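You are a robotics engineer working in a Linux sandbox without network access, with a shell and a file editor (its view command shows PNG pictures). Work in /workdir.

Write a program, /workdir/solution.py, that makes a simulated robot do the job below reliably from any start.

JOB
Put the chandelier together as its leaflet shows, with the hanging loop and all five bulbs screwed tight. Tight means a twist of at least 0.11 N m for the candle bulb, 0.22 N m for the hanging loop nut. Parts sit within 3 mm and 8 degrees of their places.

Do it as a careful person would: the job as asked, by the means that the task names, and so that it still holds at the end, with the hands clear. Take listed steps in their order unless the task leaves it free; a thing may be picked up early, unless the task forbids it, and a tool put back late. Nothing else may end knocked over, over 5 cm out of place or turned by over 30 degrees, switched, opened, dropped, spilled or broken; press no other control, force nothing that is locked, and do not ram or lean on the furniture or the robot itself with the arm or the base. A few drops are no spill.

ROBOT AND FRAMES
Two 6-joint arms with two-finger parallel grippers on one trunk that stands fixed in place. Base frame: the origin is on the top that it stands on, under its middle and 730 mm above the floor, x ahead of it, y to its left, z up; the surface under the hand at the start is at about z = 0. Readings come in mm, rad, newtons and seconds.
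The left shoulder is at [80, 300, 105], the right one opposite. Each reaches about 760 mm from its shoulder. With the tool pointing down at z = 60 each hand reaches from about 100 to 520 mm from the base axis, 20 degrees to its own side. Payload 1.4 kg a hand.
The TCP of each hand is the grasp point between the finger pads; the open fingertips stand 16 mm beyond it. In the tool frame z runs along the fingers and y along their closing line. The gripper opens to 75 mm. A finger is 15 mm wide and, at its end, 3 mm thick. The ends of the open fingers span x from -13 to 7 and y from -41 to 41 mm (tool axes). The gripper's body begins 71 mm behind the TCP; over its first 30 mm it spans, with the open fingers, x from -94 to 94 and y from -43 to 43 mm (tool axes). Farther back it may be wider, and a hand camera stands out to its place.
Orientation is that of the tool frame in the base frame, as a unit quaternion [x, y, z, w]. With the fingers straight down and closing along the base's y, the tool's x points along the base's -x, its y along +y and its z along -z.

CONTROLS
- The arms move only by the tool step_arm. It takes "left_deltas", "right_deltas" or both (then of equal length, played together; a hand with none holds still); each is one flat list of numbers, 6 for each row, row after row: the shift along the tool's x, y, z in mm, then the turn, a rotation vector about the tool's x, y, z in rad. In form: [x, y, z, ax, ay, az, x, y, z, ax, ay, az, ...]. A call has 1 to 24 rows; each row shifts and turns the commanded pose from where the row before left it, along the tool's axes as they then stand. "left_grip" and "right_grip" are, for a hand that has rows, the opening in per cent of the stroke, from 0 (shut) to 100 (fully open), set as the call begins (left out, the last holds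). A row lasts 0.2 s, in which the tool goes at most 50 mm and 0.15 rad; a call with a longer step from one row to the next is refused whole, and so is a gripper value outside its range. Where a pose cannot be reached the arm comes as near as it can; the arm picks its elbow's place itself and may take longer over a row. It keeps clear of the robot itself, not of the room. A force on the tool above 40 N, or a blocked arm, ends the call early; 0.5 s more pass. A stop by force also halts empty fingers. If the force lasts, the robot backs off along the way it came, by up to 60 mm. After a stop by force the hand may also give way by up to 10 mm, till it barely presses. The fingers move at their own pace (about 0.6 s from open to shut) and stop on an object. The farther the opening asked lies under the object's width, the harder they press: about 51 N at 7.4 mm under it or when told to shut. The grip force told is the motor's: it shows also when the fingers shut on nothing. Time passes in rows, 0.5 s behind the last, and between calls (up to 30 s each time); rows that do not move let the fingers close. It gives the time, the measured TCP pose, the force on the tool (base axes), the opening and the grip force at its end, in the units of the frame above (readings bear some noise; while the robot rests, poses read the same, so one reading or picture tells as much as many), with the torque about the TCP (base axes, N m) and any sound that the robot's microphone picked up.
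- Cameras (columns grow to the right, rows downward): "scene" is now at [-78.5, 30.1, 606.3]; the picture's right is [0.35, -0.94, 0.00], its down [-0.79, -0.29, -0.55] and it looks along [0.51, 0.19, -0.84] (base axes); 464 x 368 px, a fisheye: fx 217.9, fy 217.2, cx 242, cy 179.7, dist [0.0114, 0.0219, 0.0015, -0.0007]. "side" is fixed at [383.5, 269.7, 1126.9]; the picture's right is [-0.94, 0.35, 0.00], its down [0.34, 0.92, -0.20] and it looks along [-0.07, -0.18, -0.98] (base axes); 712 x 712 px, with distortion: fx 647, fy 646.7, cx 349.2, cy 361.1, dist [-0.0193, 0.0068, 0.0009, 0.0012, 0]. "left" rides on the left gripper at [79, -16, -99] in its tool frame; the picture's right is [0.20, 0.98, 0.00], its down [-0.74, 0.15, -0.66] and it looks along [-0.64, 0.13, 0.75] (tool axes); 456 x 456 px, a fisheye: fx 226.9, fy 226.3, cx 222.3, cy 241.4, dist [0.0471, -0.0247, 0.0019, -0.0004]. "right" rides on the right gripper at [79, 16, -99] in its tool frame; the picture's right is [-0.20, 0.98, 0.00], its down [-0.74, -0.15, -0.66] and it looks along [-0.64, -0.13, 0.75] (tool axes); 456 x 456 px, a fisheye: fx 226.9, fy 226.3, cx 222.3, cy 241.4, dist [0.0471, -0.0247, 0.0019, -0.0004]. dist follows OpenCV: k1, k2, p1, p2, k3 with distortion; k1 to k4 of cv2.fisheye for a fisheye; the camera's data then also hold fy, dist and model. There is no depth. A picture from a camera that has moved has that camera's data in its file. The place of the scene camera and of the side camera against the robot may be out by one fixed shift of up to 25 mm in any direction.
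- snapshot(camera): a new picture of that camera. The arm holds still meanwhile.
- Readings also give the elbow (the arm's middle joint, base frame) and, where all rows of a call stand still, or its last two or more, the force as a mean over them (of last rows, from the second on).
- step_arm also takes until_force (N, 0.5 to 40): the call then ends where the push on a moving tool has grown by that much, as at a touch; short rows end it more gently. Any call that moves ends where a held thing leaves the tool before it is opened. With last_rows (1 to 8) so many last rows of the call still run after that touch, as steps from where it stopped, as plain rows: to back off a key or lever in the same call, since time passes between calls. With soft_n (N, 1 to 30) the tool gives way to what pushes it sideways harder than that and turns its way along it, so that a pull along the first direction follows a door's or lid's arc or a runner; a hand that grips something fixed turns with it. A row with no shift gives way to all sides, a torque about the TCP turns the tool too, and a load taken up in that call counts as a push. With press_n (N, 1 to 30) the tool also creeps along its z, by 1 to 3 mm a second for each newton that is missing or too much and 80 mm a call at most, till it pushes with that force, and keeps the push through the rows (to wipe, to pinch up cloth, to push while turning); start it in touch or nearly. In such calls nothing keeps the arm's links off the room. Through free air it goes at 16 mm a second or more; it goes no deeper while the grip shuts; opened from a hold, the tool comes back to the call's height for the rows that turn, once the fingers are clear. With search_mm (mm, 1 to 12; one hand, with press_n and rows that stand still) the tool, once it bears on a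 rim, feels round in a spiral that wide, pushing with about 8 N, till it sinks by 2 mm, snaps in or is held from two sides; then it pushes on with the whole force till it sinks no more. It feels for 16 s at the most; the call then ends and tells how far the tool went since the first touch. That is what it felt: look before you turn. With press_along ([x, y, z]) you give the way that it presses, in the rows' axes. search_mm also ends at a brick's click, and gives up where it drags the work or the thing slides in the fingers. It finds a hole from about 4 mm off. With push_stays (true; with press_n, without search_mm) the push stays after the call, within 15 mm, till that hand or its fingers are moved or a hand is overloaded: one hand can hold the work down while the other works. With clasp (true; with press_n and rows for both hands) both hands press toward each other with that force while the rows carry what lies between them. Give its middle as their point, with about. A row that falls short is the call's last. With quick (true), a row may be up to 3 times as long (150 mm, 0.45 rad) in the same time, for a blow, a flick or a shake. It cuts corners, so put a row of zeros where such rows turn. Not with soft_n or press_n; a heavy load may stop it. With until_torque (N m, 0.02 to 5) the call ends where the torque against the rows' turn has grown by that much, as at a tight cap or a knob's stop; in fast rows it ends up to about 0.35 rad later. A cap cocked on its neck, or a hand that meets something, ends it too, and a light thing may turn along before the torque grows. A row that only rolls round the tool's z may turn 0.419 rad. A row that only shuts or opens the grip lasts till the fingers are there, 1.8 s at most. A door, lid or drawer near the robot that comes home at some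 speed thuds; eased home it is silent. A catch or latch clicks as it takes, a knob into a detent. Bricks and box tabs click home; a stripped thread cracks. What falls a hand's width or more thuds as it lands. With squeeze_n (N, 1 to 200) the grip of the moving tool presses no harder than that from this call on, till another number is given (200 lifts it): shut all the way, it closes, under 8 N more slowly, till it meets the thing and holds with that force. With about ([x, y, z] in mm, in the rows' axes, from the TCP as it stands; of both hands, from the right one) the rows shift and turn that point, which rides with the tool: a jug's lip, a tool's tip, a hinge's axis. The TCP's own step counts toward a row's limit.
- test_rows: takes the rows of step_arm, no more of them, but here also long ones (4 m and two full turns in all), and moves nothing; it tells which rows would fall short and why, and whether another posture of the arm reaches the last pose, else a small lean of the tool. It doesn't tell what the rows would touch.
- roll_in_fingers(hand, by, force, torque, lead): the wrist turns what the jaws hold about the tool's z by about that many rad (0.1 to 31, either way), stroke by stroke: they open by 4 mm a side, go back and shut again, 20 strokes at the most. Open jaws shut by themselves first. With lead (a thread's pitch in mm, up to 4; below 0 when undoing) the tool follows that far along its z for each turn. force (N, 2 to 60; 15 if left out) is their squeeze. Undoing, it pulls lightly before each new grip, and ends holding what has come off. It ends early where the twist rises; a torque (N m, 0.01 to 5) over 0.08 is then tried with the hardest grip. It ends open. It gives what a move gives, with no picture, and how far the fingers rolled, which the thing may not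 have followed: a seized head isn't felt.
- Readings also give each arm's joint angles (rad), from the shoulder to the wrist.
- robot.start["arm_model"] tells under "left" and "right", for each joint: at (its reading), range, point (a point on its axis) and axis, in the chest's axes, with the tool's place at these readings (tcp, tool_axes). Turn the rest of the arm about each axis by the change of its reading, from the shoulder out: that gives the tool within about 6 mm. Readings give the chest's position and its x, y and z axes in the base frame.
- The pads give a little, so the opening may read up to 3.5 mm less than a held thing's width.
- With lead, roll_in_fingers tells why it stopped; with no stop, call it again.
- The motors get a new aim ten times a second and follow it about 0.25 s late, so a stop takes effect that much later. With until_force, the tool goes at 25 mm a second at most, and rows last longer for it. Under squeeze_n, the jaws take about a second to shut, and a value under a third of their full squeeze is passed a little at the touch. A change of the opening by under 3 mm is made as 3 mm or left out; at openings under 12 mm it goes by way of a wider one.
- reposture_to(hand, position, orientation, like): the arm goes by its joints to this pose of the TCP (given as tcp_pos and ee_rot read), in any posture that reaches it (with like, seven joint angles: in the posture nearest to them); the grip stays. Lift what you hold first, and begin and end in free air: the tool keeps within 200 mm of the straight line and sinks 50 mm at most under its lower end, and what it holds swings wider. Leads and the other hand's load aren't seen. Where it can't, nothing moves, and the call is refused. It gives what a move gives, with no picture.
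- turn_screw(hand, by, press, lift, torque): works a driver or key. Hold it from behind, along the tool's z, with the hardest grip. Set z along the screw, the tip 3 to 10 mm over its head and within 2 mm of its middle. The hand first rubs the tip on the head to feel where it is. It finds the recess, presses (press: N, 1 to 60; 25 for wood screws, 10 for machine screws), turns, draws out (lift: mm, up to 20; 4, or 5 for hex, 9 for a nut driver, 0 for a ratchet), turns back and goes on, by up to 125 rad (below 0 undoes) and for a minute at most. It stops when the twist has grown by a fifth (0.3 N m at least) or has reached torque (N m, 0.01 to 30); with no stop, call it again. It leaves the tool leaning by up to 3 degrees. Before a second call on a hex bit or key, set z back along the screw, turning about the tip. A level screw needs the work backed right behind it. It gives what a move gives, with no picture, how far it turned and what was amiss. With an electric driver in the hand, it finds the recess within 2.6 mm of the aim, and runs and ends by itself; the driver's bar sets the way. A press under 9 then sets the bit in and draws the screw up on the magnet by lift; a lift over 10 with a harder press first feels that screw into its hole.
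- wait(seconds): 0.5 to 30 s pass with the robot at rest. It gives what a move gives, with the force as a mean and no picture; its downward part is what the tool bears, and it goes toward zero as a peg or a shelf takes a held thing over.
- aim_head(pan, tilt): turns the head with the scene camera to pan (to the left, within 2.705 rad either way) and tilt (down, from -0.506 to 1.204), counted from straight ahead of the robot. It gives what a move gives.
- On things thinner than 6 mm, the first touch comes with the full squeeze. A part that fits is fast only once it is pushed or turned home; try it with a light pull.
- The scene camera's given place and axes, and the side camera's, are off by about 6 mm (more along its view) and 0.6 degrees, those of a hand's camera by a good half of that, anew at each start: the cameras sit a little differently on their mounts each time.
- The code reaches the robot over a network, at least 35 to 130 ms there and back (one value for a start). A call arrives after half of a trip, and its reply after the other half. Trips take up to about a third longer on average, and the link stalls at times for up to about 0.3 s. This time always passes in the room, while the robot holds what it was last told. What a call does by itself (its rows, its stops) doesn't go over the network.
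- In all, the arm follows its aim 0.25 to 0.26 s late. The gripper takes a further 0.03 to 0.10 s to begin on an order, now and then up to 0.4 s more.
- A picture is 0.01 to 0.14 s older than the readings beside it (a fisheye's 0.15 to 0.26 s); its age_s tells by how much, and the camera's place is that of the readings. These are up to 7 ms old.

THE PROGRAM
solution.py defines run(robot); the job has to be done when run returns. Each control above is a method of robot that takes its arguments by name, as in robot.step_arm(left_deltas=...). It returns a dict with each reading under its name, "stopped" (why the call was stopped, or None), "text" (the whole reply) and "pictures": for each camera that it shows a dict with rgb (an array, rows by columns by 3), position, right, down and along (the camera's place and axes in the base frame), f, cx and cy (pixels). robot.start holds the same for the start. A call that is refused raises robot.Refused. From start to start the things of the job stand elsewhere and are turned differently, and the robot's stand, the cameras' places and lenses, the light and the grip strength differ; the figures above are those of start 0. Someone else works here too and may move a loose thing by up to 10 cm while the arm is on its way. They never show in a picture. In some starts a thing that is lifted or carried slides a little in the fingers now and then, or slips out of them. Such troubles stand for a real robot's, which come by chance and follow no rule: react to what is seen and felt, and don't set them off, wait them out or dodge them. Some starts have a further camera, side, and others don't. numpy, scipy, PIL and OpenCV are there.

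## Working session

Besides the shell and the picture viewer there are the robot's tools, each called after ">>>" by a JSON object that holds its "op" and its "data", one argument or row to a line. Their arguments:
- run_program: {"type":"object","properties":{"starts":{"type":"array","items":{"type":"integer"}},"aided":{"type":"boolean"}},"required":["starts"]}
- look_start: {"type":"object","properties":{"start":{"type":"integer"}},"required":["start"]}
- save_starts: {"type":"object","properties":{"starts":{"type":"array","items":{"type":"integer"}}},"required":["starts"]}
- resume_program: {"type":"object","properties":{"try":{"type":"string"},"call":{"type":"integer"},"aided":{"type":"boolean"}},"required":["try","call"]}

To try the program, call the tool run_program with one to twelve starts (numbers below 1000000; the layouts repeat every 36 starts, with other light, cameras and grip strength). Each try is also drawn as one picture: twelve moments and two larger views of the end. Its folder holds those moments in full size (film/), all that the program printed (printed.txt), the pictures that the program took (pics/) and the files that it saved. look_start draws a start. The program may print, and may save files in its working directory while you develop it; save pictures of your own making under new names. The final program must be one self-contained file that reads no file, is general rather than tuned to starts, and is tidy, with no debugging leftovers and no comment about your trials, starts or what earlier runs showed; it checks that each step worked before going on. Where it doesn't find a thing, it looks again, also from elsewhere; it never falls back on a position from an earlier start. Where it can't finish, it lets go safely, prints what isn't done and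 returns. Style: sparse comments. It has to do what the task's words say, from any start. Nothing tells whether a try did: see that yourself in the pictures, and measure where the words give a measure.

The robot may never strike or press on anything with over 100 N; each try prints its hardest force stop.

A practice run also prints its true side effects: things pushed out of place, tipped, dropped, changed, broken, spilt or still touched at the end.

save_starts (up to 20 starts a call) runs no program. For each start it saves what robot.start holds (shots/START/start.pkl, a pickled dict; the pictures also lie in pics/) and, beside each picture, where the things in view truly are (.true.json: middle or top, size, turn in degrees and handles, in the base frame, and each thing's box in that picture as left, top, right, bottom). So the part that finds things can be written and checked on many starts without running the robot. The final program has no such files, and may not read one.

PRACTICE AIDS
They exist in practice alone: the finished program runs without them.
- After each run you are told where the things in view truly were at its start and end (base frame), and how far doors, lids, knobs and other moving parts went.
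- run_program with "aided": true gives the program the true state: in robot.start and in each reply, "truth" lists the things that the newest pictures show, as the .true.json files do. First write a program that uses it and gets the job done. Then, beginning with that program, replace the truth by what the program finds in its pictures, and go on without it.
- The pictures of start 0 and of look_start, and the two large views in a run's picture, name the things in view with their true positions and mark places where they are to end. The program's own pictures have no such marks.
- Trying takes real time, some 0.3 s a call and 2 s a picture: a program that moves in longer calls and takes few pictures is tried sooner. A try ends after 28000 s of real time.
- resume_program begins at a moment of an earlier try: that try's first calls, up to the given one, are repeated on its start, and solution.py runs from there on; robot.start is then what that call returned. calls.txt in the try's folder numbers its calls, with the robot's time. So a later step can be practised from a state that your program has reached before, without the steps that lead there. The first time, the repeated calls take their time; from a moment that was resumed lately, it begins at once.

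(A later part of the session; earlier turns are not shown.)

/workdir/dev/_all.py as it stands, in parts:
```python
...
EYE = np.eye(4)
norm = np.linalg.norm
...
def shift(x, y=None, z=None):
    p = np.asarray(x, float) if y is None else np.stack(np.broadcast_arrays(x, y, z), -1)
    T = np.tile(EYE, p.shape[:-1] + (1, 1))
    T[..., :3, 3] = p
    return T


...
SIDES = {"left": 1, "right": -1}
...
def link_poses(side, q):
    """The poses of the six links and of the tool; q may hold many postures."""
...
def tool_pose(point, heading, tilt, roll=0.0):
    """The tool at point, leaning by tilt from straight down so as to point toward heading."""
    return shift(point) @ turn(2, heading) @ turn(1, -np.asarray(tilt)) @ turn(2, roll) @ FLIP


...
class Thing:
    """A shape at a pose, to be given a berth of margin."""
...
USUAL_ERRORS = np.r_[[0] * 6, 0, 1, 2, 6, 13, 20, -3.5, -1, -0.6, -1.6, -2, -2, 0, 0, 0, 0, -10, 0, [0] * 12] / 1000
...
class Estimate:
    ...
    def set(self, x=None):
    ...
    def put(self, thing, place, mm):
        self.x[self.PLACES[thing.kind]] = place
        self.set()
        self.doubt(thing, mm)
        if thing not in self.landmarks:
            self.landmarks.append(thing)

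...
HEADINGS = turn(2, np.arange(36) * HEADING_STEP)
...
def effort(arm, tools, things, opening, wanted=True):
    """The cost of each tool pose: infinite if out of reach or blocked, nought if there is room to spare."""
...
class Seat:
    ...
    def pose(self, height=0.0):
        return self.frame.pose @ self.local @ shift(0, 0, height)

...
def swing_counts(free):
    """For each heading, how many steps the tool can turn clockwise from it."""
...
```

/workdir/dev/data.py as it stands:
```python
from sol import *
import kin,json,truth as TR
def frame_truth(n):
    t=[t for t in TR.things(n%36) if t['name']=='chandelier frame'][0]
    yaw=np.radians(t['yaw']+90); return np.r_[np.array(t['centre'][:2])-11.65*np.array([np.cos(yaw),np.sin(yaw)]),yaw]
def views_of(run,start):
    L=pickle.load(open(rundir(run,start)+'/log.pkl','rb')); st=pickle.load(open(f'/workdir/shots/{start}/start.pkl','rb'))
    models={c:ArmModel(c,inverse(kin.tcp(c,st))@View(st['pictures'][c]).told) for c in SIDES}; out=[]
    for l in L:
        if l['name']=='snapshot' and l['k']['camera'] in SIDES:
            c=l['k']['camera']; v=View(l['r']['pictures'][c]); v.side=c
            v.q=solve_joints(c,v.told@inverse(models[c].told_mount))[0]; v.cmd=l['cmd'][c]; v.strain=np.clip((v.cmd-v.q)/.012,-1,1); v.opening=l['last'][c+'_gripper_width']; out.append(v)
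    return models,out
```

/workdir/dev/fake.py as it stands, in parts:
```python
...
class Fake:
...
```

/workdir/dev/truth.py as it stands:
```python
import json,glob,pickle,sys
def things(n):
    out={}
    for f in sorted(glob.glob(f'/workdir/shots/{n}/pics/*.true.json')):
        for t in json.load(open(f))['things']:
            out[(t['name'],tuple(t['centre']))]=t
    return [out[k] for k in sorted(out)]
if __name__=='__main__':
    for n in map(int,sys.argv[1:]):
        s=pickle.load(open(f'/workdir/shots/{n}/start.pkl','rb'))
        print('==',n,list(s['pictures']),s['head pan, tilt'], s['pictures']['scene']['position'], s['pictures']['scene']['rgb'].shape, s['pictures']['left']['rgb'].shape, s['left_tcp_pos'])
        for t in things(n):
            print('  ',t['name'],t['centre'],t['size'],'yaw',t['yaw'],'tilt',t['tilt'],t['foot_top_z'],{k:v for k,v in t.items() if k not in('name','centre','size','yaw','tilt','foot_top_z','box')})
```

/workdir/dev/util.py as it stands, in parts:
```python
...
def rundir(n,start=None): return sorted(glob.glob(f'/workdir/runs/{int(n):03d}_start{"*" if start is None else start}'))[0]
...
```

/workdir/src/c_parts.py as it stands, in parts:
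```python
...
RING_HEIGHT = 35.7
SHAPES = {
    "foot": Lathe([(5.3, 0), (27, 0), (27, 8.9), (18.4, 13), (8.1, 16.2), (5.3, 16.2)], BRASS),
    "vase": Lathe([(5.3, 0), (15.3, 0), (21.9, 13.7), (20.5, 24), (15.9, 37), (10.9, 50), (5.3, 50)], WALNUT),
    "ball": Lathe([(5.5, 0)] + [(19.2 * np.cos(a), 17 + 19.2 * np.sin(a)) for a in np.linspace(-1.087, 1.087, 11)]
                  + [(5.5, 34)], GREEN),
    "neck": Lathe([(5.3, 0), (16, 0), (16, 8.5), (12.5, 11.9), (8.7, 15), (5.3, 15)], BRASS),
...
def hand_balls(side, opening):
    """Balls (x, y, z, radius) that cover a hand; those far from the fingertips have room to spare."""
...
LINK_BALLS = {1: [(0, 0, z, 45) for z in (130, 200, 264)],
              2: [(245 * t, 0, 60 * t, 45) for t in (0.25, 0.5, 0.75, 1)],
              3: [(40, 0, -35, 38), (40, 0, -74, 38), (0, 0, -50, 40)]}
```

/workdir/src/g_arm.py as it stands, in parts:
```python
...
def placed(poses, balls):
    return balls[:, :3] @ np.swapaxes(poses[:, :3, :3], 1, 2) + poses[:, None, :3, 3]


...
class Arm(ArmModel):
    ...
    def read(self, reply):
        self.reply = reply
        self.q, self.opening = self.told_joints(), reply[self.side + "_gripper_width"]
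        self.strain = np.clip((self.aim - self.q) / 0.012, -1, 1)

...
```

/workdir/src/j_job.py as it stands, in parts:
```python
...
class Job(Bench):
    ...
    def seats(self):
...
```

```bash
cd /workdir; grep -v "retry\|checkpoint" runs/016_start0/printed.txt | cut -c1-190 | head -60; echo; grep -v "retry\|checkpoint\|grasp" runs/016_start1/printed.txt | cut -c1-190 | head -40
```

```text
[54 95s] [(np.float64(3.5), 0), (np.float64(0.5), 1), (np.float64(1.9), 2), (np.float64(0.3), 3), (np.float64(0.7), 4)]
[54 95s] right [255.16 -93.16  29.  ] [283.93  22.06 141.  ]
[57 123s] take 14 [ 0.32  0.75  0.9  -0.   -0.    0.01]
[59 125s] take 0 [-0.08 -0.03  0.17 -0.   -0.   -0.  ]
[61 126s] grasp error [0.92 3.25 2.1  0.01 0.   0.01]
[63 128s] grasp error [ 0.71 -0.32 -0.57 -0.    0.03 -0.  ]
[64 130s] width 33.40 35
[66 132s] in hand [ 0.13 -0.   -0.57  0.02  0.04  0.  ]
[66 132s] put on 0.08 release 8.00
[68 140s] watch 170.00
[70 140s] enter [  3.98   1.25 -16.28] [ -3.96 -13.04] [True, True] [381.63  94.22   0.01]
[73 142s] enter [ 0.19 -0.65 -6.66] [4.9  6.28] [True, True] [381.61  94.18   0.01]
[76 143s] enter [-1.67 -0.4  -2.56] [11.6  11.31] [True, True] [381.6   94.18   0.01]
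[79 145s] enter [ 0.09 -0.72 -1.38] [ 12.59 -12.64] [True, True] [381.6   94.18   0.01]
[82 147s] enter [ 0.27 -0.6  -0.82] [ 14.29 -17.6 ] [True, True] [381.6   94.18   0.01]
[85 148s] enter [-0.21 -0.38 -0.36] [ 16.37 -17.38] [True, True] [381.6   94.18   0.01]
[88 150s] enter [ 0.06 -0.36 -1.36] [ 13.96 -19.23] [True, True] [381.6   94.18   0.01]
[91 152s] enter [ 0.37 -0.24  3.14] [ 1.29 -9.25] [True, True] [381.66  94.16   0.01]
[91 152s] in height 7.86 aside [ 0.37 -0.24] lean [ 1.29 -9.25] frame [381.66  94.16   7.75] F [6.9, 1.4, 3.7] M [-0.12, 0.31, 0.09] w 33.40
[94 154s] down height 7.89 aside [0.53 0.38] lean [  4.73 -11.86] frame [381.69  94.21   8.27] F [1.8, -2.8, 4.9] M [-0.03, 0.1, 0.13] w 33.40
[97 156s] down height 7.77 aside [ 0.53 -0.39] lean [  1.58 -16.21] frame [381.7   94.24   8.21] F [2.2, -2.9, 6.8] M [-0.09, 0.06, 0.06] w 33.40
[100 158s] down height 7.76 aside [ 0.51 -0.48] lean [  1.36 -16.89] frame [381.69  94.26   8.09] F [2.2, -3.5, 6.3] M [-0.06, 0.05, 0.08] w 33.40
[103 162s] swung 10 total 100 False height 7.39 aside [ 1.69 -0.12] lean [ -7.31 -32.03] frame [381.56  94.31   6.93] F [0.2, -6.8, -3.6] M [-0.06, 0.1, 0.11] w 33.40
[107 168s] grasp error [-5.93 -4.99  0.91 -0.    0.02 -0.09]
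[110 170s] grasp error [-2.41 -4.02 -0.8   0.01 -0.06 -0.04]
[113 172s] grasp error [-4.57 -4.54 -1.55  0.01 -0.05 -0.04]
[116 173s] grasp error [-4.53 -4.56 -1.56  0.01 -0.05 -0.04]
[117 175s] free height 7.57 aside [ 0.24 -0.02] lean [-1.16 -6.14] frame [381.28  94.23   7.34] F [-1.5, 0.5, -0.2] M [-0.07, -0.07, -0.05] w 52.40
[121 181s] swung 12 total 220 False height 6.72 aside [0.35 0.14] lean [ 5.03 -6.79] frame [381.2   94.23   6.17] F [-0.6, -6.4, -0.1] M [-0.27, 0.04, 0.16] w 33.40
[125 188s] grasp error [ -6.81 -28.12   1.18  -0.07   0.02  -0.05]
[128 193s] grasp error [  2.91 -21.12  -4.11  -0.06   0.02   0.02]
[131 196s] grasp error [  2.83 -20.91  -3.62  -0.06   0.01   0.06]
[134 200s] grasp error [  2.69 -20.9   -3.49  -0.07   0.02   0.11]
[135 204s] free height 6.12 aside [ 3.   -3.14] lean [ -4.98 -35.64] frame [401.47  95.89 119.4 ] F [-16.8, -6.4, -2.7] M [0.03, 0.02, -0.15] w 53.20
[139 208s] swung 0 total 220 True height 11.21 aside [ 2.9  -3.35] lean [ 63.58 210.31] frame [408.67  95.06 175.88] F [8.7, 0.4, 5.7] M [-0.04, 0.03, -0.01] w 30.40
[143 213s] grasp error [ -8.69 -24.11   9.21  -0.09   0.14   0.03]
[146 218s] grasp error [-14.91 -17.2    7.56  -0.07   0.13   0.06]
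[149 222s] grasp error [-15.7  -17.33   7.95  -0.07   0.12   0.06]
[152 226s] grasp error [-15.36 -17.2    7.97  -0.07   0.12   0.06]
[153 230s] free height 11.60 aside [ 5.49 -3.14] lean [ 70.91 218.84] frame [410.16  96.93 195.67] F [-5.0, -0.6, -0.1] M [0.06, -0.06, -0.04] w 52.40
[157 234s] swung 0 total 220 True height 11.64 aside [ 6.49 -4.67] lean [ 61.17 226.42] frame [411.    96.78 203.79] F [8.8, 0.7, 5.3] M [-0.04, 0.03, 0.04] w 31.20
[161 239s] grasp error [-11.82 -15.33  14.17  -0.03   0.09  -0.06]
[164 243s] grasp error [ -5.08  -4.48 -10.68  -0.01   0.05   0.03]
[167 247s] grasp error [-0.93 -1.43 13.94  0.01  0.01  0.03]
[170 251s] grasp error [-1.9  -1.79 12.97  0.01  0.01  0.03]
[171 254s] free height 12.15 aside [ 7.02 -3.86] lean [ 70.78 235.82] frame [411.78  97.4  207.38] F [0.5, 0.5, -2.0] M [0.04, 0.11, 0.06] w 52.00
[175 257s] swung 0 total 220 True height 11.68 aside [ 7.14 -4.64] lean [ 66.29 236.44] frame [411.91  97.28 205.81] F [7.7, -1.3, 5.1] M [0.04, 0.12, 0.08] w 32.00
[179 261s] grasp error [-11.44  -8.44  11.52  -0.02   0.06   0.06]
[182 264s] grasp error [-8.12 -5.94  7.   -0.01  0.06  0.06]
[185 267s] grasp error [-8.04 -5.97  7.09 -0.01  0.06  0.06]
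[188 270s] grasp error [-7.97 -6.    7.15 -0.01  0.06  0.06]
[189 273s] free height 12.45 aside [ 7.06 -4.35] lean [ 66.96 244.18] frame [412.22  97.67 207.84] F [2.0, 0.1, -1.6] M [0.13, 0.04, 0.0] w 52.00
[193 276s] swung 0 total 220 True height 11.82 aside [ 7.18 -4.96] lean [ 62.82 241.72] frame [412.66  97.86 209.46] F [9.4, -0.1, 5.3] M [-0.01, 0.13, 0.09] w 32.00
[197 280s] grasp error [-9.04 -8.97  6.76 -0.02  0.07  0.09]
[200 282s] grasp error [-5.59 -5.56  3.5  -0.04  0.04  0.08]
[203 285s] grasp error [-4.65 -4.99  4.59 -0.04  0.04  0.07]
[206 288s] grasp error [-4.67 -4.82  5.63 -0.04  0.04  0.06]
[207 290s] free height 12.58 aside [ 6.97 -4.56] lean [ 64.92 252.02] frame [412.97  98.27 211.41] F [-9.8, -1.0, -4.7] M [-0.11, -0.06, -0.07] w 52.00
[211 293s] swung 0 total 220 True height 12.14 aside [ 7.32 -4.99] lean [ 61.78 249.37] frame [413.19  98.33 211.19] F [7.2, -0.9, 4.9] M [0.01, 0.11, 0.05] w 32.20
[215 296s] grasp error [-8.03 -8.81  5.08 -0.06  0.06  0.09]

[53 97s] [(np.float64(2.6), 0), (np.float64(0.4), 1), (np.float64(0.2), 3), (np.float64(1.2), 4)]
[53 97s] right [ 309.71 -308.95   17.89] [236.42  72.01 141.  ]
[55 122s] take 14 [ 0.25  0.    0.46 -0.    0.   -0.  ]
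[57 124s] take 0 [ 0.06 -0.01 -0.1   0.   -0.    0.  ]
[60 128s] width 33.20 35
[62 130s] in hand [ 0.35 -0.08  0.45  0.    0.   -0.  ]
[62 130s] put on 0.10 release 8.00
[65 140s] watch 170.00
[67 140s] enter [ -0.46  -0.55 -18.08] [-1.18 -2.7 ] [True, True] [334.3  144.78   0.01]
[70 142s] enter [-0.97  0.31 -5.28] [3.14 3.09] [True, True] [334.27 144.76   0.01]
[73 144s] enter [ 0.14 -0.21 -3.32] [15.61  1.37] [True, True] [334.27 144.76   0.01]
[76 146s] enter [ 0.23 -0.36  2.82] [ -2.11 -12.4 ] [True, True] [334.43 144.67   0.01]
[76 146s] in height 8.18 aside [ 0.23 -0.36] lean [ -2.11 -12.4 ] frame [334.43 144.67   7.28] F [3.9, 3.6, 3.2] M [-0.28, 0.07, -0.04] w 33.20
[79 148s] down height 8.14 aside [ 0.4 -0. ] lean [  0.72 -13.8 ] frame [334.19 144.82   7.23] F [1.7, -1.8, 4.4] M [-0.04, -0.04, 0.07] w 33.20
[82 150s] down height 8.22 aside [0.41 0.  ] lean [  2.65 -15.87] frame [334.36 144.79   7.37] F [2.2, -2.0, 5.5] M [-0.09, 0.05, 0.17] w 33.20
[85 152s] down height 8.16 aside [ 0.56 -0.04] lean [  3.4  -18.36] frame [334.28 144.83   7.56] F [1.9, -1.3, 3.7] M [-0.03, 0.0, 0.14] w 33.20
[88 157s] swung 10 total 100 False height 7.49 aside [-0.77  0.47] lean [13.38  0.91] frame [333.88 144.51   6.27] F [2.3, -6.1, -3.0] M [-0.21, 0.06, 0.17] w 33.20
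[103 170s] free height 7.40 aside [ 0.43 -0.  ] lean [ 0.16 -8.26] frame [334.54 144.6    6.24] F [0.3, 0.5, 1.4] M [-0.12, 0.0, 0.03] w 52.10
[107 173s] swung 1 total 110 False height 7.58 aside [ 0.35 -0.04] lean [-2.47 -9.58] frame [334.6  144.69   5.09] F [1.9, -8.1, 0.0] M [-0.09, -0.02, 0.11] w 33.20
[114 178s] free height 7.37 aside [ 0.43 -0.18] lean [-6.75 -8.94] frame [334.69 144.65   4.71] F [-2.3, 7.2, 2.4] M [-0.06, -0.02, -0.08] w 52.10
[118 183s] swung 2 total 130 False height 7.26 aside [0.08 0.03] lean [-4.68 -6.3 ] frame [334.55 144.72   3.13] F [3.1, -6.3, 0.7] M [-0.26, 0.05, 0.12] w 32.90
[132 195s] free height 7.35 aside [ 0.39 -0.05] lean [-3.24 -8.93] frame [334.59 144.67   3.1 ] F [-1.2, 6.8, 2.8] M [-0.07, 0.01, -0.11] w 51.80
[136 199s] swung 3 total 160 False height 7.06 aside [-0.45  0.19] lean [0.43 0.14] frame [334.52 144.67   3.  ] F [4.4, -7.2, 0.6] M [-0.22, 0.05, 0.13] w 32.90
[149 209s] free height 7.17 aside [0.29 0.24] lean [ 5.8  -9.87] frame [334.62 144.67   2.84] F [-0.1, 4.6, 1.7] M [-0.05, 0.03, -0.11] w 52.10
[154 216s] swung 4 total 200 False height 6.77 aside [ 0.21 -0.25] lean [-14.2  -20.28] frame [331.03 145.98 -40.08] F [-1.0, 0.8, 0.1] M [-0.08, -0.13, 0.17] w 33.20
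[168 228s] free height 6.95 aside [2.31 2.72] lean [28.46 -8.96] frame [331.29 145.9  -39.51] F [-0.4, 7.1, 3.3] M [-0.12, 0.06, -0.16] w 52.10
[172 233s] swung 4 total 240 True height 6.64 aside [-0.03  0.67] lean [22.75 16.74] frame [331.16 145.76 -40.01] F [3.1, -6.3, 0.0] M [-0.31, -0.04, 0.2] w 32.90
[185 244s] free height 6.91 aside [-0.16  0.42] lean [10.31 13.16] frame [331.14 145.82 -38.64] F [2.4, 5.8, 2.7] M [-0.2, 0.0, 0.13] w 51.80
[189 249s] swung 4 total 280 True height 6.47 aside [-0.24  0.44] lean [18.1  11.61] frame [328.87 146.53 -59.46] F [5.1, -5.3, 0.2] M [-0.22, 0.02, 0.13] w 33.60
[196 257s] free height 6.87 aside [-0.12 -0.28] lean [-18.38  23.92] frame [329.35 146.8  -59.23] F [-2.6, -4.4, -3.7] M [0.04, -0.1, -0.05] w 51.80
[200 262s] swung 3 total 310 True height 6.37 aside [-0.66 -0.4 ] lean [-14.29  23.78] frame [329.22 146.69 -59.5 ] F [3.3, -6.5, -0.6] M [-0.16, 0.03, 0.15] w 33.20
[214 277s] free height 6.43 aside [0.14 0.25] lean [8.62 2.67] frame [329.19 146.57 -59.71] F [0.3, 5.1, 1.2] M [0.19, -0.05, -0.11] w 52.10
```

View /workdir/runs/016_start0/film.png

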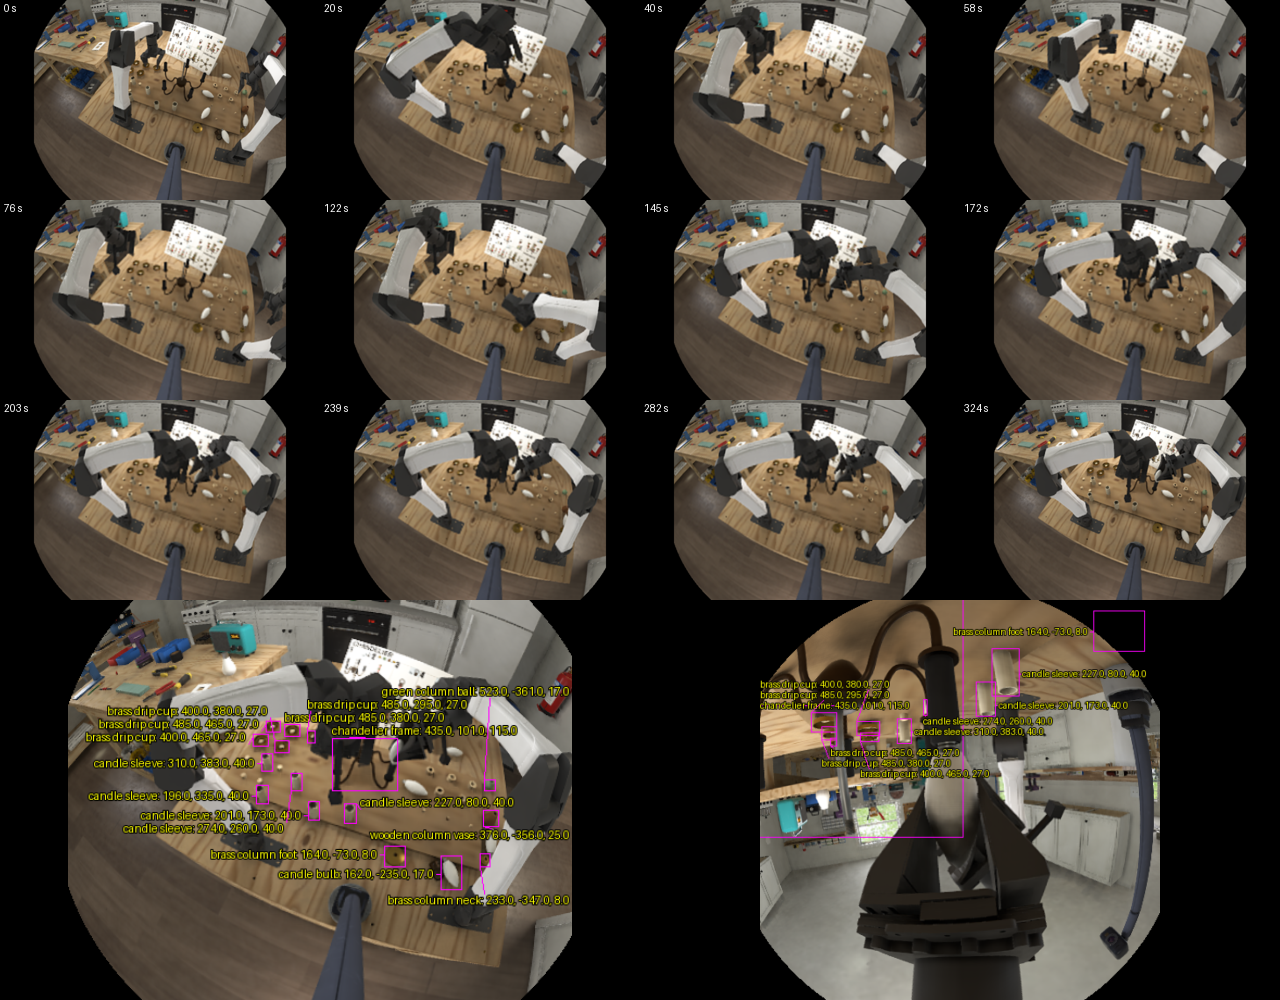

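```bash
cd /workdir && awk '$1>=98 && $1<=126' runs/016_start0/moves.txt | cut -c1-250; grep -n "^10[0-6] \|^11[89] \|^12[0-3] " -A3 runs/016_start0/texts.txt | cut -c1-700 | head -70
```

```text
  98 r v 8 c| q  0.75 -0.09  0.36 -1.10  0.64  0.51 | go     0     0     8    -8    -0    -0 | miss    -3    -1    -8     9     3     1 | lag    12    18    26   -28   -22   -16 | band  9  6 18 19 20 15 | mm [ 0.4 -0.6  2.2] [2.2, -3.5, 6.3]
 101 r v13 c| q  1.27  0.34 -0.23 -0.25 -0.99 -1.39 | go   520   430  -579   841 -1631 -1892 | miss   -63  -374   504  -745   267   798 | lag     0     0     0     0     0     0 | band  9  6 18 19 20 15 | mm [-0.1 -0.7  1.2] [0.2, -6.8, -3.6]
 105 r v13 F| q  0.66  0.22 -0.06 -0.51  0.96  1.20 | go  -545   260  -336   453  1714  1810 | miss     6   -22    32   -58   -13   -54 | lag   -12    34   -40    68    26    59 | band  9  6 18 19 20 15 | mm [0.5 1.9 0.2] [-7.6, -2.5, -3.4]
 108 r v12 c| q  0.66  0.20 -0.02 -0.54  0.97  1.10 | go   -11     0     0    29    25   -49 | miss     4     4    -5   -27    -6   -40 | lag   -14    32   -37    49    28    19 | band 10  8 21 22 21 17 | mm [2.9 3.7 1.2] [-5.3, -1.3, -1.7]
 111 r v12 c| q  0.66  0.20 -0.03 -0.54  0.98  1.10 | go    -6     0     0    32     9    38 | miss     2     6    -9   -30    -5   -28 | lag   -13    27   -30    52    26    44 | band 10  8 21 22 21 17 | mm [4.9 4.6 2. ] [-7.6, -0.3, -4.4]
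 114 r v12 c| q  0.66  0.21 -0.04 -0.53  0.97  1.10 | go    -3     0     0    40     6    34 | miss     2    -1     1   -40    -4   -33 | lag   -12    29   -32    62    25    50 | band 10  8 21 22 21 17 | mm [4.3 4.2 1.9] [-1.4, -0.2, 0.6]
 117 r v12 c| q  0.66  0.21 -0.03 -0.53  0.97  1.10 | go    -3     0     0    40     6    34 | miss     2    -0    -0   -38    -4   -32 | lag   -12    29   -32    60    25    49 | band 10  8 21 22 21 17 | mm [4.4 4.2 1.9] [-1.5, 0.5, -0.2]
 119 r v13 c| q  1.26  0.22 -0.06 -0.47 -0.98 -1.25 | go   603    13   -24    68 -1963 -2325 | miss   -53  -262   354  -543   224   603 | lag     0     0     0     0     0     0 | band 10  8 21 22 21 17 | mm [-0.2 -0.1  0.3] [-0.6, -6.4, -0.1]
 123 r v13 F| q  0.65  0.58 -0.56  0.19  1.02  1.79 | go  -559   618  -855  1184  1795  2448 | miss    26   -47    46  -187    33  -131 | lag   -10    65   -57   -45   -44   137 | band 10  8 21 22 21 17 | mm [ 5.2 21.7  7.9] [-20.3, -11.8, -2.7]
 126 r v12 c| q  0.65  0.55 -0.55  0.16  1.01  1.74 | go   -33     0   -23   165   -37    49 | miss    10     1    20  -162    34   -48 | lag   -21    44   -43   -54   -57    67 | band 10 11 23 19 24 19 | mm [15.8 22.3 -3.1] [-5.9, -2.5, 3.4]
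1032:101 step_arm {} clock: 162.0
1033-left_tcp_pos: [272.1, 114.4, 193.5]
1034-left_ee_rot: [-0.017, 0.959, 0.001, 0.281]
1035-left_ft_force: [1.6, 1.7, 3.7]
--
1054:104 step_arm {'squeeze_n': 200, 'right_grip': 69.33333333333333} clock: 163.9
1055-left_tcp_pos: [271.7, 119.6, 192.5]
1056-left_ee_rot: [-0.018, 0.959, 0.013, 0.282]
1057-left_ft_force: [1.0, 2.3, 2.7]
--
1077:105 step_arm {} clock: 168.1
1078-left_tcp_pos: [273.7, 117.1, 193.3]
1079-left_ee_rot: [-0.019, 0.958, 0.009, 0.286]
1080-left_ft_force: [0.8, 1.9, 3.0]
--
1182:118 step_arm {'squeeze_n': 18, 'right_grip': 0.0} clock: 176.8
1183-left_tcp_pos: [273.7, 117.0, 193.3]
1184-left_ee_rot: [-0.019, 0.958, 0.009, 0.286]
1185-left_ft_force: [0.6, 1.0, 2.5]
--
1205:119 step_arm {} clock: 180.9
1206-left_tcp_pos: [273.7, 117.0, 193.3]
1207-left_ee_rot: [-0.019, 0.958, 0.009, 0.286]
1208-left_ft_force: [0.9, 1.1, 3.1]
--
1227:122 step_arm {'squeeze_n': 200, 'right_grip': 69.33333333333333} clock: 183.1
1228-left_tcp_pos: [273.8, 119.6, 192.9]
1229-left_ee_rot: [-0.02, 0.958, 0.015, 0.287]
1230-left_ft_force: [0.8, 2.2, 2.6]
--
1250:123 step_arm {} clock: 188.5
1251-left_tcp_pos: [274.6, 118.2, 193.2]
1252-left_ee_rot: [-0.023, 0.957, 0.012, 0.29]
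1253-left_ft_force: [1.5, 1.8, 3.7]
```

```bash
cd /workdir && sed -n '1032,1053p;1205,1226p;1250,1275p' runs/016_start0/texts.txt | cut -c1-600 | grep -v "^left\|chest\|head"; grep -h -v "^left\|^right\|chest\|^head\|^[0-9]" runs/016_start*/texts.txt | cut -c1-200| sed 's/[0-9.]\+/N/g' | sort | uniq -c | sort -rn | head; awk '$1>=84 && $1<=120' runs/016_start1/moves.txt | cut -c1-250
```

```text
101 step_arm {} clock: 162.0
right_tcp_pos: [286.3, 18.6, 191.5]
right_ee_rot: [-0.141, 0.863, 0.045, 0.484]
right_ft_force: [0.2, -6.8, -3.6]
right_moment: [-0.06, 0.1, 0.11]
right_gripper_width: 33.4
right_grasp_force: 15.4
right_joint angles: [1.206, -0.04, 0.0, 1.843, 0.586, 2.332, 0.567]
right_elbow: [63.0, -291.1, 369.1]
right hand out of reach, approached as far as the arm can: row 13 (row 13: the arm would meet the other arm; short by 0.0 mm and 0.087 rad)
right joints allow a turn about the tool's z of: [1.396, 0.0]
119 step_arm {} clock: 180.9
right_tcp_pos: [288.1, 19.1, 192.4]
right_ee_rot: [-0.106, 0.861, 0.053, 0.495]
right_ft_force: [-0.6, -6.4, -0.1]
right_moment: [-0.27, 0.04, 0.16]
right_gripper_width: 33.4
right_grasp_force: 14.3
right_joint angles: [1.211, -0.044, 0.0, 1.859, 0.564, 2.372, 0.63]
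right_elbow: [63.0, -292.0, 368.9]
right hand out of reach, approached as far as the arm can: row 17 (row 17: the arm would meet the other arm; short by 0.0 mm and 0.122 rad)
right joints allow a turn about the tool's z of: [1.396, 0.0]
123 step_arm {} clock: 188.5
right_tcp_pos: [297.9, 43.2, 194.3]
right_ee_rot: [0.805, -0.336, -0.432, -0.231]
right_ft_force: [-20.3, -11.8, -2.7]
right_moment: [0.45, -0.46, -0.34]
right_gripper_width: 53.6
right_grasp_force: 5.7
right_joint angles: [0.675, 0.527, 0.0, 1.047, 1.581, 0.548, -1.684]
right_elbow: [179.0, -204.0, 333.0]
right joints allow a turn about the tool's z of: [0.524, -0.175]
126 step_arm {} clock: 193.1
  86 r v13 c| q  1.42  0.35 -0.23 -0.34 -1.01 -1.32 | go   530   386  -550   801 -1714 -1820 | miss   -17  -201   295  -433    94   425 | lag     0     0     0     0     0     0 | band  8  5 18 24 18 16 | mm [-0.4 -0.1 -0.9] [2.3, -6.1, -3.0]
  91 r v13 F| q  0.84  0.09  0.17 -0.93  0.88  0.80 | go  -565   -63   106  -192  1815  1714 | miss   565    63  -106   191 -1813 -1729 | lag     1     0     0     0     0     0 | band  8  5 18 24 18 16 | mm [-10.2  -3.1  -0. ] [0.1, -0.9, -0.1]
  94 r v12 c| q  1.41  0.16  0.06 -0.76 -0.94 -0.93 | go     5     0     0   -24     0    -8 | miss    -5    -2     3    21     1    -7 | lag    13     0     0   -46     0   -10 | band  8  5 18 24 18 16 | mm [ 0.7 -5.1 -2. ] [1.2, -2.2, -0.8]
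  97 r v12 c| q  1.41  0.16  0.06 -0.76 -0.94 -0.94 | go     4     0     0   -24     0     0 | miss    -4    -2     3    20     3     0 | lag    12     0     0   -45    -2   -10 | band  8  5 18 24 18 16 | mm [ 0.4 -4.9 -2.2] [1.6, -0.3, 0.9]
 100 r v12 c| q  1.41  0.16  0.06 -0.76 -0.94 -0.94 | go     3     0     0   -22     0     0 | miss    -3    -2     3    19     3    -0 | lag    11     0     0   -43    -2   -10 | band  8  5 18 24 18 16 | mm [ 0.2 -4.4 -2. ] [0.8, -1.2, -0.6]
 103 r v12 c| q  1.41  0.16  0.06 -0.76 -0.94 -0.94 | go     3     0     0   -22     0     0 | miss    -3    -2     3    19     3     0 | lag    11     0     0   -43    -2   -10 | band  8  5 18 24 18 16 | mm [ 0.2 -4.4 -2. ] [0.3, 0.5, 1.4]
 105 r v13 c| q  1.42  0.31 -0.16 -0.43 -1.02 -1.25 | go    16   156  -221   330   -77  -314 | miss   -15  -149   213  -318    74   298 | lag     0     0     0     0     0     0 | band  8  5 18 24 18 16 | mm [-0.3  0.1  0.6] [1.9, -8.1, 0.0]
 109 r v13 F| q  1.38  0.04  0.23 -0.99 -0.83 -0.70 | go   -29  -122   171  -254   120   260 | miss    15    14    -9     4   -22   -27 | lag   -15   -26    23   -26    30    33 | band  8  5 18 24 18 16 | mm [-2.9  3.6 -0.9] [-1.0, 7.4, 3.7]
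 112 r v12 c| q  1.38  0.04  0.22 -0.99 -0.83 -0.70 | go   -12    -8     0     0    21    18 | miss     6     5     4    -5   -11   -10 | lag   -15   -26    19   -21    31    28 | band 10  7 20 25 20 18 | mm [-0.8  1.  -2. ] [-2.3, 7.2, 2.4]
 116 r v13 c| q  1.42  0.33 -0.18 -0.40 -1.02 -1.28 | go    41   284  -403   594  -188  -579 | miss   -13  -159   232  -347    66   342 | lag     0     0     0     0     0     0 | band 10  7 20 25 20 18 | mm [ 0.5 -0.8  0.2] [3.1, -6.3, 0.7]
 120 r v13 F| q  1.35 -0.05  0.36 -1.18 -0.70 -0.47 | go   -68  -224   308  -454   269   483 | miss    19    24    -9     3   -30   -30 | lag   -19   -33    24   -26    40    38 | band 10  7 20 25 20 18 | mm [-3.5  4.4 -4.2] [-1.4, 8.0, 2.9]
```

```bash
cd /workdir/dev && cat > t40.py <<'E'
from rep import *
import re
def entries(run,start):
    out=[]
    for blk in re.split(r'\n(?=\d+ )',open(rundir(run,start)+'/texts.txt').read()):
        d=dict(n=int(blk.split()[0]),text=blk)
        for c in SIDES:
            m=re.search(c+r'_joint angles: (\[.*\])',blk)
            q=np.array(eval(m[1]))[[0,1,3,4,5,6]]-np.r_[0,0,1,1,1,0]*np.pi/2
            d[c]=q*([-1,1,1,1,1,1] if c=='left' else [1,1,1,1,-1,-1]); d[c+'w']=float(re.search(c+r'_gripper_width: (.*)',blk)[1])
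        out.append(d)
    return out
def balls(side,q,w):
    P=np.array(link_poses(side,q[None])); g=[(P[6],hand_balls(side,w))]+[(P[k],np.array(b,float)) for k,b in LINK_BALLS.items()]
    return np.vstack([np.c_[placed(*x)[0],x[1][:,3]] for x in g]),np.vstack([x[1] for x in g])
if __name__=='__main__':
  for start in (0,1):
    for d in entries(16,start):
        if 'would meet' in d['text']:
            (A,a),(B,b)=balls('left',d['left'],d['leftw']),balls('right',d['right'],d['rightw'])
            D=norm(A[:,None,:3]-B[None,:,:3],axis=-1)-A[:,3:]-B[:,3]; i,j=np.unravel_index(D.argmin(),D.shape)
            print(start,d['n'],D.min().round(1),a[i],b[j],re.search(r'row \d+: .*',d['text'])[0])
E
python3 t40.py; cd ..; grep -l "out of reach" runs/*/texts.txt; grep -h "out of reach" runs/01[345]*/texts.txt | head
```

```text
0 101 -18.7 [ -8. -46. -76.  18.] [-56.  46. -76.  18.] row 13: the arm would meet the other arm; short by 0.0 mm and 0.087 rad)
0 119 -15.8 [ -8. -46. -76.  18.] [-32.  46. -76.  18.] row 17: the arm would meet the other arm; short by 0.0 mm and 0.122 rad)
1 86 -15.6 [ -8. -46. -76.  18.] [-32.  46. -76.  18.] row 15: the arm would meet the other arm; short by 1.0 mm and 0.087 rad)
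1 90 -8.3 [ -8. -46. -76.  18.] [-32.  46. -76.  18.] row 2: the arm would meet the other arm; short by 4.0 mm and 0.052 rad)
1 105 -12.9 [ -8. -46. -76.  18.] [-32.  46. -76.  18.] row 1: the arm would meet the other arm; short by 4.0 mm and 0.052 rad)
1 116 -13.8 [ -8. -46. -76.  18.] [-32.  46. -76.  18.] row 4: the arm would meet the other arm; short by 1.0 mm and 0.07 rad)
1 134 -14.8 [ -8. -46. -76.  18.] [-32.  46. -76.  18.] row 6: the arm would meet the other arm; short by 1.0 mm and 0.087 rad)
1 151 -15.5 [ -8. -46. -76.  18.] [-32.  46. -76.  18.] row 7: the arm would meet the other arm; short by 1.0 mm and 0.087 rad)
runs/016_start0/texts.txt
runs/016_start1/texts.txt
```

```bash
cd /workdir/dev && cat > t41.py <<'E'
from rep import *
from fake import Fake
import truth as TR
b=Job(Fake(0))
for a in b.arms.values(): a.errors=USUAL_ERRORS.copy()
rng=np.random.default_rng(1)
th=np.arange(-45,91,7.5)
print('theta',th)
for trial,(x,y) in enumerate([(317,-114),(425,-114),(425,140),(317,140),(370,0),(425,0)]):
    b.est.put(b.frame,[x,y,rng.uniform(0,1.3)],1); b.est.mounted={}
    S=b.seats()
    for s in S: b.est.mounted[Thing(SHAPES[s.kind],EYE,s.kind)]=s.local
    b.est.set(); M=list(b.est.mounted)
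    for i in (4,15,16,17,18,19):
        s=S[i]; things=b.robot_things+[b.frame]+[m for j,m in enumerate(M) if j!=i and (i>4 or j<4) and (j<15 or j<i)]
        for arm in b.arms.values():
            h=43 if i>4 else RING_HEIGHT
            holds=np.array([tool_pose((0,0,h),0,np.radians(t))@shift(4,0,-2) for t in th])
            c=np.maximum(*[effort(arm,s.pose(z)@HEADINGS@holds[:,None],things+[Thing(SHAPES[s.kind],s.pose(z))]*(i>4),47) for z in (0,8 if i>4 else 15)])
            sw=swing_counts(c<4).max(1)
            print((x,y),s.kind,s.pose()[:2,3].round(),arm.side[0],' '.join('%2d'%v if v else ' .' for v in sw))
E
python3 t41.py
```

```text
theta [-45.  -37.5 -30.  -22.5 -15.   -7.5   0.    7.5  15.   22.5  30.   37.5  45.   52.5  60.   67.5  75.   82.5  90. ]
(317, -114) loop [ 317. -114.] l  .  .  .  .  .  .  .  .  .  .  .  1  7  9 11 12 13  4  2
(317, -114) loop [ 317. -114.] r  1  .  .  .  .  .  .  .  .  1  7  9 10 11 11 11 11  3  2
(317, -114) bulb [ 418. -182.] l  .  .  .  .  .  .  .  .  .  .  .  .  .  1  1  1  1  .  .
(317, -114) bulb [ 418. -182.] r  1  1  1  .  .  .  .  .  5  7  8  8 10  9  4  4  3  2  2
(317, -114) bulb [413. -39.] l  .  .  .  .  .  .  .  .  .  .  5  9 11 11  6  7  7  6  5
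(317, -114) bulb [413. -39.] r  1  1  .  .  .  .  .  .  .  2  4  5  5  6  1  1  1  .  .
(317, -114) bulb [ 284. -231.] l  .  .  .  .  .  .  .  .  .  .  .  .  3  6  2  3  3  2  1
(317, -114) bulb [ 284. -231.] r  2  2  1  .  .  .  .  . 10 12 12 12 12 12  9  3  3  8  6
(317, -114) bulb [275.   1.] l  2  2  1  .  .  .  .  .  6 11 12 13 13 13 13 13 13 12 10
(317, -114) bulb [275.   1.] r  1  1  1  1  .  .  .  .  6 10 10 11 11 11  6  5  5  5  3
(317, -114) bulb [ 195. -119.] l  .  .  .  .  .  .  .  .  .  6  9 10 10  8  6  6  6  4  4
(317, -114) bulb [ 195. -119.] r  .  1  1  .  .  .  .  .  9 11 11 11 11 11 11  3  3  4  2
(425, -114) loop [ 425. -114.] l  .  .  .  .  .  .  .  .  .  .  .  .  .  4  8 10 11  4  3
(425, -114) loop [ 425. -114.] r  .  .  .  .  .  .  .  .  .  .  5  9 10 11 11 12 13  3  3
(425, -114) bulb [ 547. -117.] l  .  .  .  .  .  .  .  .  .  .  .  .  .  .  1  1  1  .  1
(425, -114) bulb [ 547. -117.] r  .  .  .  .  .  .  .  .  .  .  .  2  4  4  1  1  1  .  .
(425, -114) bulb [465.   1.] l  .  .  .  .  .  .  .  .  .  .  .  8 10 11  9  9  9  8  8
(425, -114) bulb [465.   1.] r  .  .  .  .  .  .  .  .  .  .  .  6  7  8  3  3  3  3  2
(425, -114) bulb [ 460. -231.] l  .  .  .  .  .  .  .  .  .  .  .  .  .  .  .  .  .  .  .
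(425, -114) bulb [ 460. -231.] r  1  .  .  .  .  .  .  .  .  9 12 12 12 12  6  6  6  6  5
(425, -114) bulb [328. -40.] l  1  1  .  .  .  .  .  .  .  7 10 12 12 13 13 13 13 13 11
(425, -114) bulb [328. -40.] r  2  1  1  .  .  .  .  .  6 11 12 13 13 13 10  9  9  9  8
(425, -114) bulb [ 325. -184.] l  .  .  .  .  .  .  .  .  .  .  .  .  5  6  7  7  8  7  7
(425, -114) bulb [ 325. -184.] r  2  2  2  1  .  .  .  . 10 12 13 13 13 13 12 12 11 11  9
(425, 140) loop [425. 140.] l  .  .  .  .  .  .  .  .  .  .  5  9 11 11 11 12 13  3  2
(425, 140) loop [425. 140.] r  .  .  .  .  .  .  .  .  .  .  .  .  .  2  6  8 10  4  2
(425, 140) bulb [545. 163.] l  .  .  .  .  .  .  .  .  .  .  .  3  5  5  1  1  1  .  .
(425, 140) bulb [545. 163.] r  .  .  .  .  .  .  .  .  .  .  .  .  .  .  .  1  1  .  .
(425, 140) bulb [484.  33.] l  .  .  .  .  .  .  .  .  .  .  2  6  7  7  3  2  2  2  2
(425, 140) bulb [484.  33.] r  .  .  .  .  .  .  .  .  .  .  .  2  7  9  7  8  8  7  8
(425, 140) bulb [440. 261.] l  1  1  1  .  .  .  .  .  5 10 12 12 12 12  7  7  7  6  6
(425, 140) bulb [440. 261.] r  .  .  .  .  .  .  .  .  .  .  .  .  .  .  .  .  .  .  .
(425, 140) bulb [341.  51.] l  2  2  .  .  .  .  .  .  5 10 12 13 13 13  9  9  9  8  7
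(425, 140) bulb [341.  51.] r  1  .  .  .  .  .  .  .  .  4 10 12 12 12 13 14 14 13 12
(425, 140) bulb [315. 192.] l  2  2  2  1  .  .  .  . 10 12 13 13 13 13 12 11 11 11  9
(425, 140) bulb [315. 192.] r  .  .  .  .  .  .  .  .  .  .  .  .  6  6  8  8  9  8  8
(317, 140) loop [317. 140.] l  .  .  .  .  .  .  .  .  .  1  7  9 10 11 11 11 11  4  2
(317, 140) loop [317. 140.] r  .  .  .  .  .  .  .  .  .  .  .  .  5  8 10 11 12  3  2
(317, 140) bulb [439. 137.] l  1  1  1  .  .  .  .  .  .  4  5  5  6  6  2  1  1  .  .
(317, 140) bulb [439. 137.] r  .  .  .  .  .  .  .  .  .  .  .  .  2  5  1  2  3  2  3
(317, 140) bulb [357. 255.] l  2  2  2  1  .  .  .  . 10 11 11 11 11 11  6  6  6  4  3
(317, 140) bulb [357. 255.] r  .  .  .  .  .  .  .  .  .  .  .  .  .  .  1  1  1  .  .
(317, 140) bulb [352.  23.] l  1  1  1  .  .  .  .  .  .  6  7  8  8  8  3  3  3  2  1
(317, 140) bulb [352.  23.] r  1  1  .  .  .  .  .  .  .  7 10 11 12 13 10 10 10 10  9
(317, 140) bulb [220. 214.] l  .  .  .  .  .  .  .  .  6  9 10 10  9  3  2  1  .  .  .
(317, 140) bulb [220. 214.] r  .  .  .  .  .  .  .  .  .  .  .  2  7  9  4  3  2  2  2
(317, 140) bulb [217.  71.] l  .  1  1  1  .  .  .  . 10 12  9  9  9  9  8  7  7  6  6
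(317, 140) bulb [217.  71.] r  .  .  1  .  .  .  .  .  .  9 11 13 13 13 10  9  9  9  8
(370, 0) loop [370.   0.] l  .  .  .  .  .  .  .  .  .  .  3  8 10 11 12 12 12  4  2
(370, 0) loop [370.   0.] r  .  .  .  .  .  .  .  .  .  .  2  8 10 11 12 12 12  3  2
(370, 0) bulb [482.  48.] l  .  .  .  .  .  .  .  .  .  .  5  7  8  8  4  4  4  3  2
(370, 0) bulb [482.  48.] r  .  .  .  .  .  .  .  .  .  .  .  .  2  3  1  1  1  .  .
(370, 0) bulb [450. -92.] l  .  .  .  .  .  .  .  .  .  .  .  .  2  3  2  1  1  .  .
(370, 0) bulb [450. -92.] r  1  1  .  .  .  .  .  .  .  5  9 10 12 11  6  6  6  5  5
(370, 0) bulb [359. 121.] l  1  1  1  1  .  .  .  .  8 11 13 13 13 13 11 11 11  9  9
(370, 0) bulb [359. 121.] r  .  .  .  .  .  .  .  .  .  .  .  6  7  8  4  3  3  3  3
(370, 0) bulb [ 308. -105.] l  .  .  .  .  .  .  .  .  .  .  8 10 11 11  6  6  6  5  5
(370, 0) bulb [ 308. -105.] r  1  1  1  1  .  .  .  .  9 11 13 13 13 13 13 13 12 11  9
(370, 0) bulb [251.  27.] l  1  1  1  1  .  .  .  .  9 12 13 13 13 13 13 13 11  9  9
(370, 0) bulb [251.  27.] r  1  1  1  1  .  .  .  .  5 11 10 11 11 10 11 11  8  7  7
(425, 0) loop [425.   0.] l  .  .  .  .  .  .  .  .  .  .  .  4  8 10 12 12 12  4  2
(425, 0) loop [425.   0.] r  .  .  .  .  .  .  .  .  .  .  .  4  8 10 11 12 12  3  2
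(425, 0) bulb [529.  64.] l  .  .  .  .  .  .  .  .  .  .  .  5  7  8  3  4  4  3  3
(425, 0) bulb [529.  64.] r  .  .  .  .  .  .  .  .  .  .  .  .  .  1  1  1  1  .  .
(425, 0) bulb [518. -79.] l  .  .  .  .  .  .  .  .  .  .  .  .  .  1  2  1  1  .  .
(425, 0) bulb [518. -79.] r  .  .  .  .  .  .  .  .  .  .  .  7  9  9  4  5  5  4  4
(425, 0) bulb [396. 119.] l  1  1  1  .  .  .  .  .  4 10 12 12 13 14 12 11 11 10 10
(425, 0) bulb [396. 119.] r  .  .  .  .  .  .  .  .  .  .  .  2  8  9  4  4  4  5  4
(425, 0) bulb [ 378. -113.] l  .  .  .  .  .  .  .  .  .  .  .  5  9 10  5  6  6  5  5
(425, 0) bulb [ 378. -113.] r  2  2  1  .  .  .  .  .  6 10 12 13 13 13 12 12 12 12 10
(425, 0) bulb [303.  10.] l  2  1  .  .  .  .  .  .  5 10 12 12 13 13 13 13 12 12 10
(425, 0) bulb [303.  10.] r  1  1  .  .  .  .  .  .  2 10 12 12 12 12 13 13 12 11 10
```

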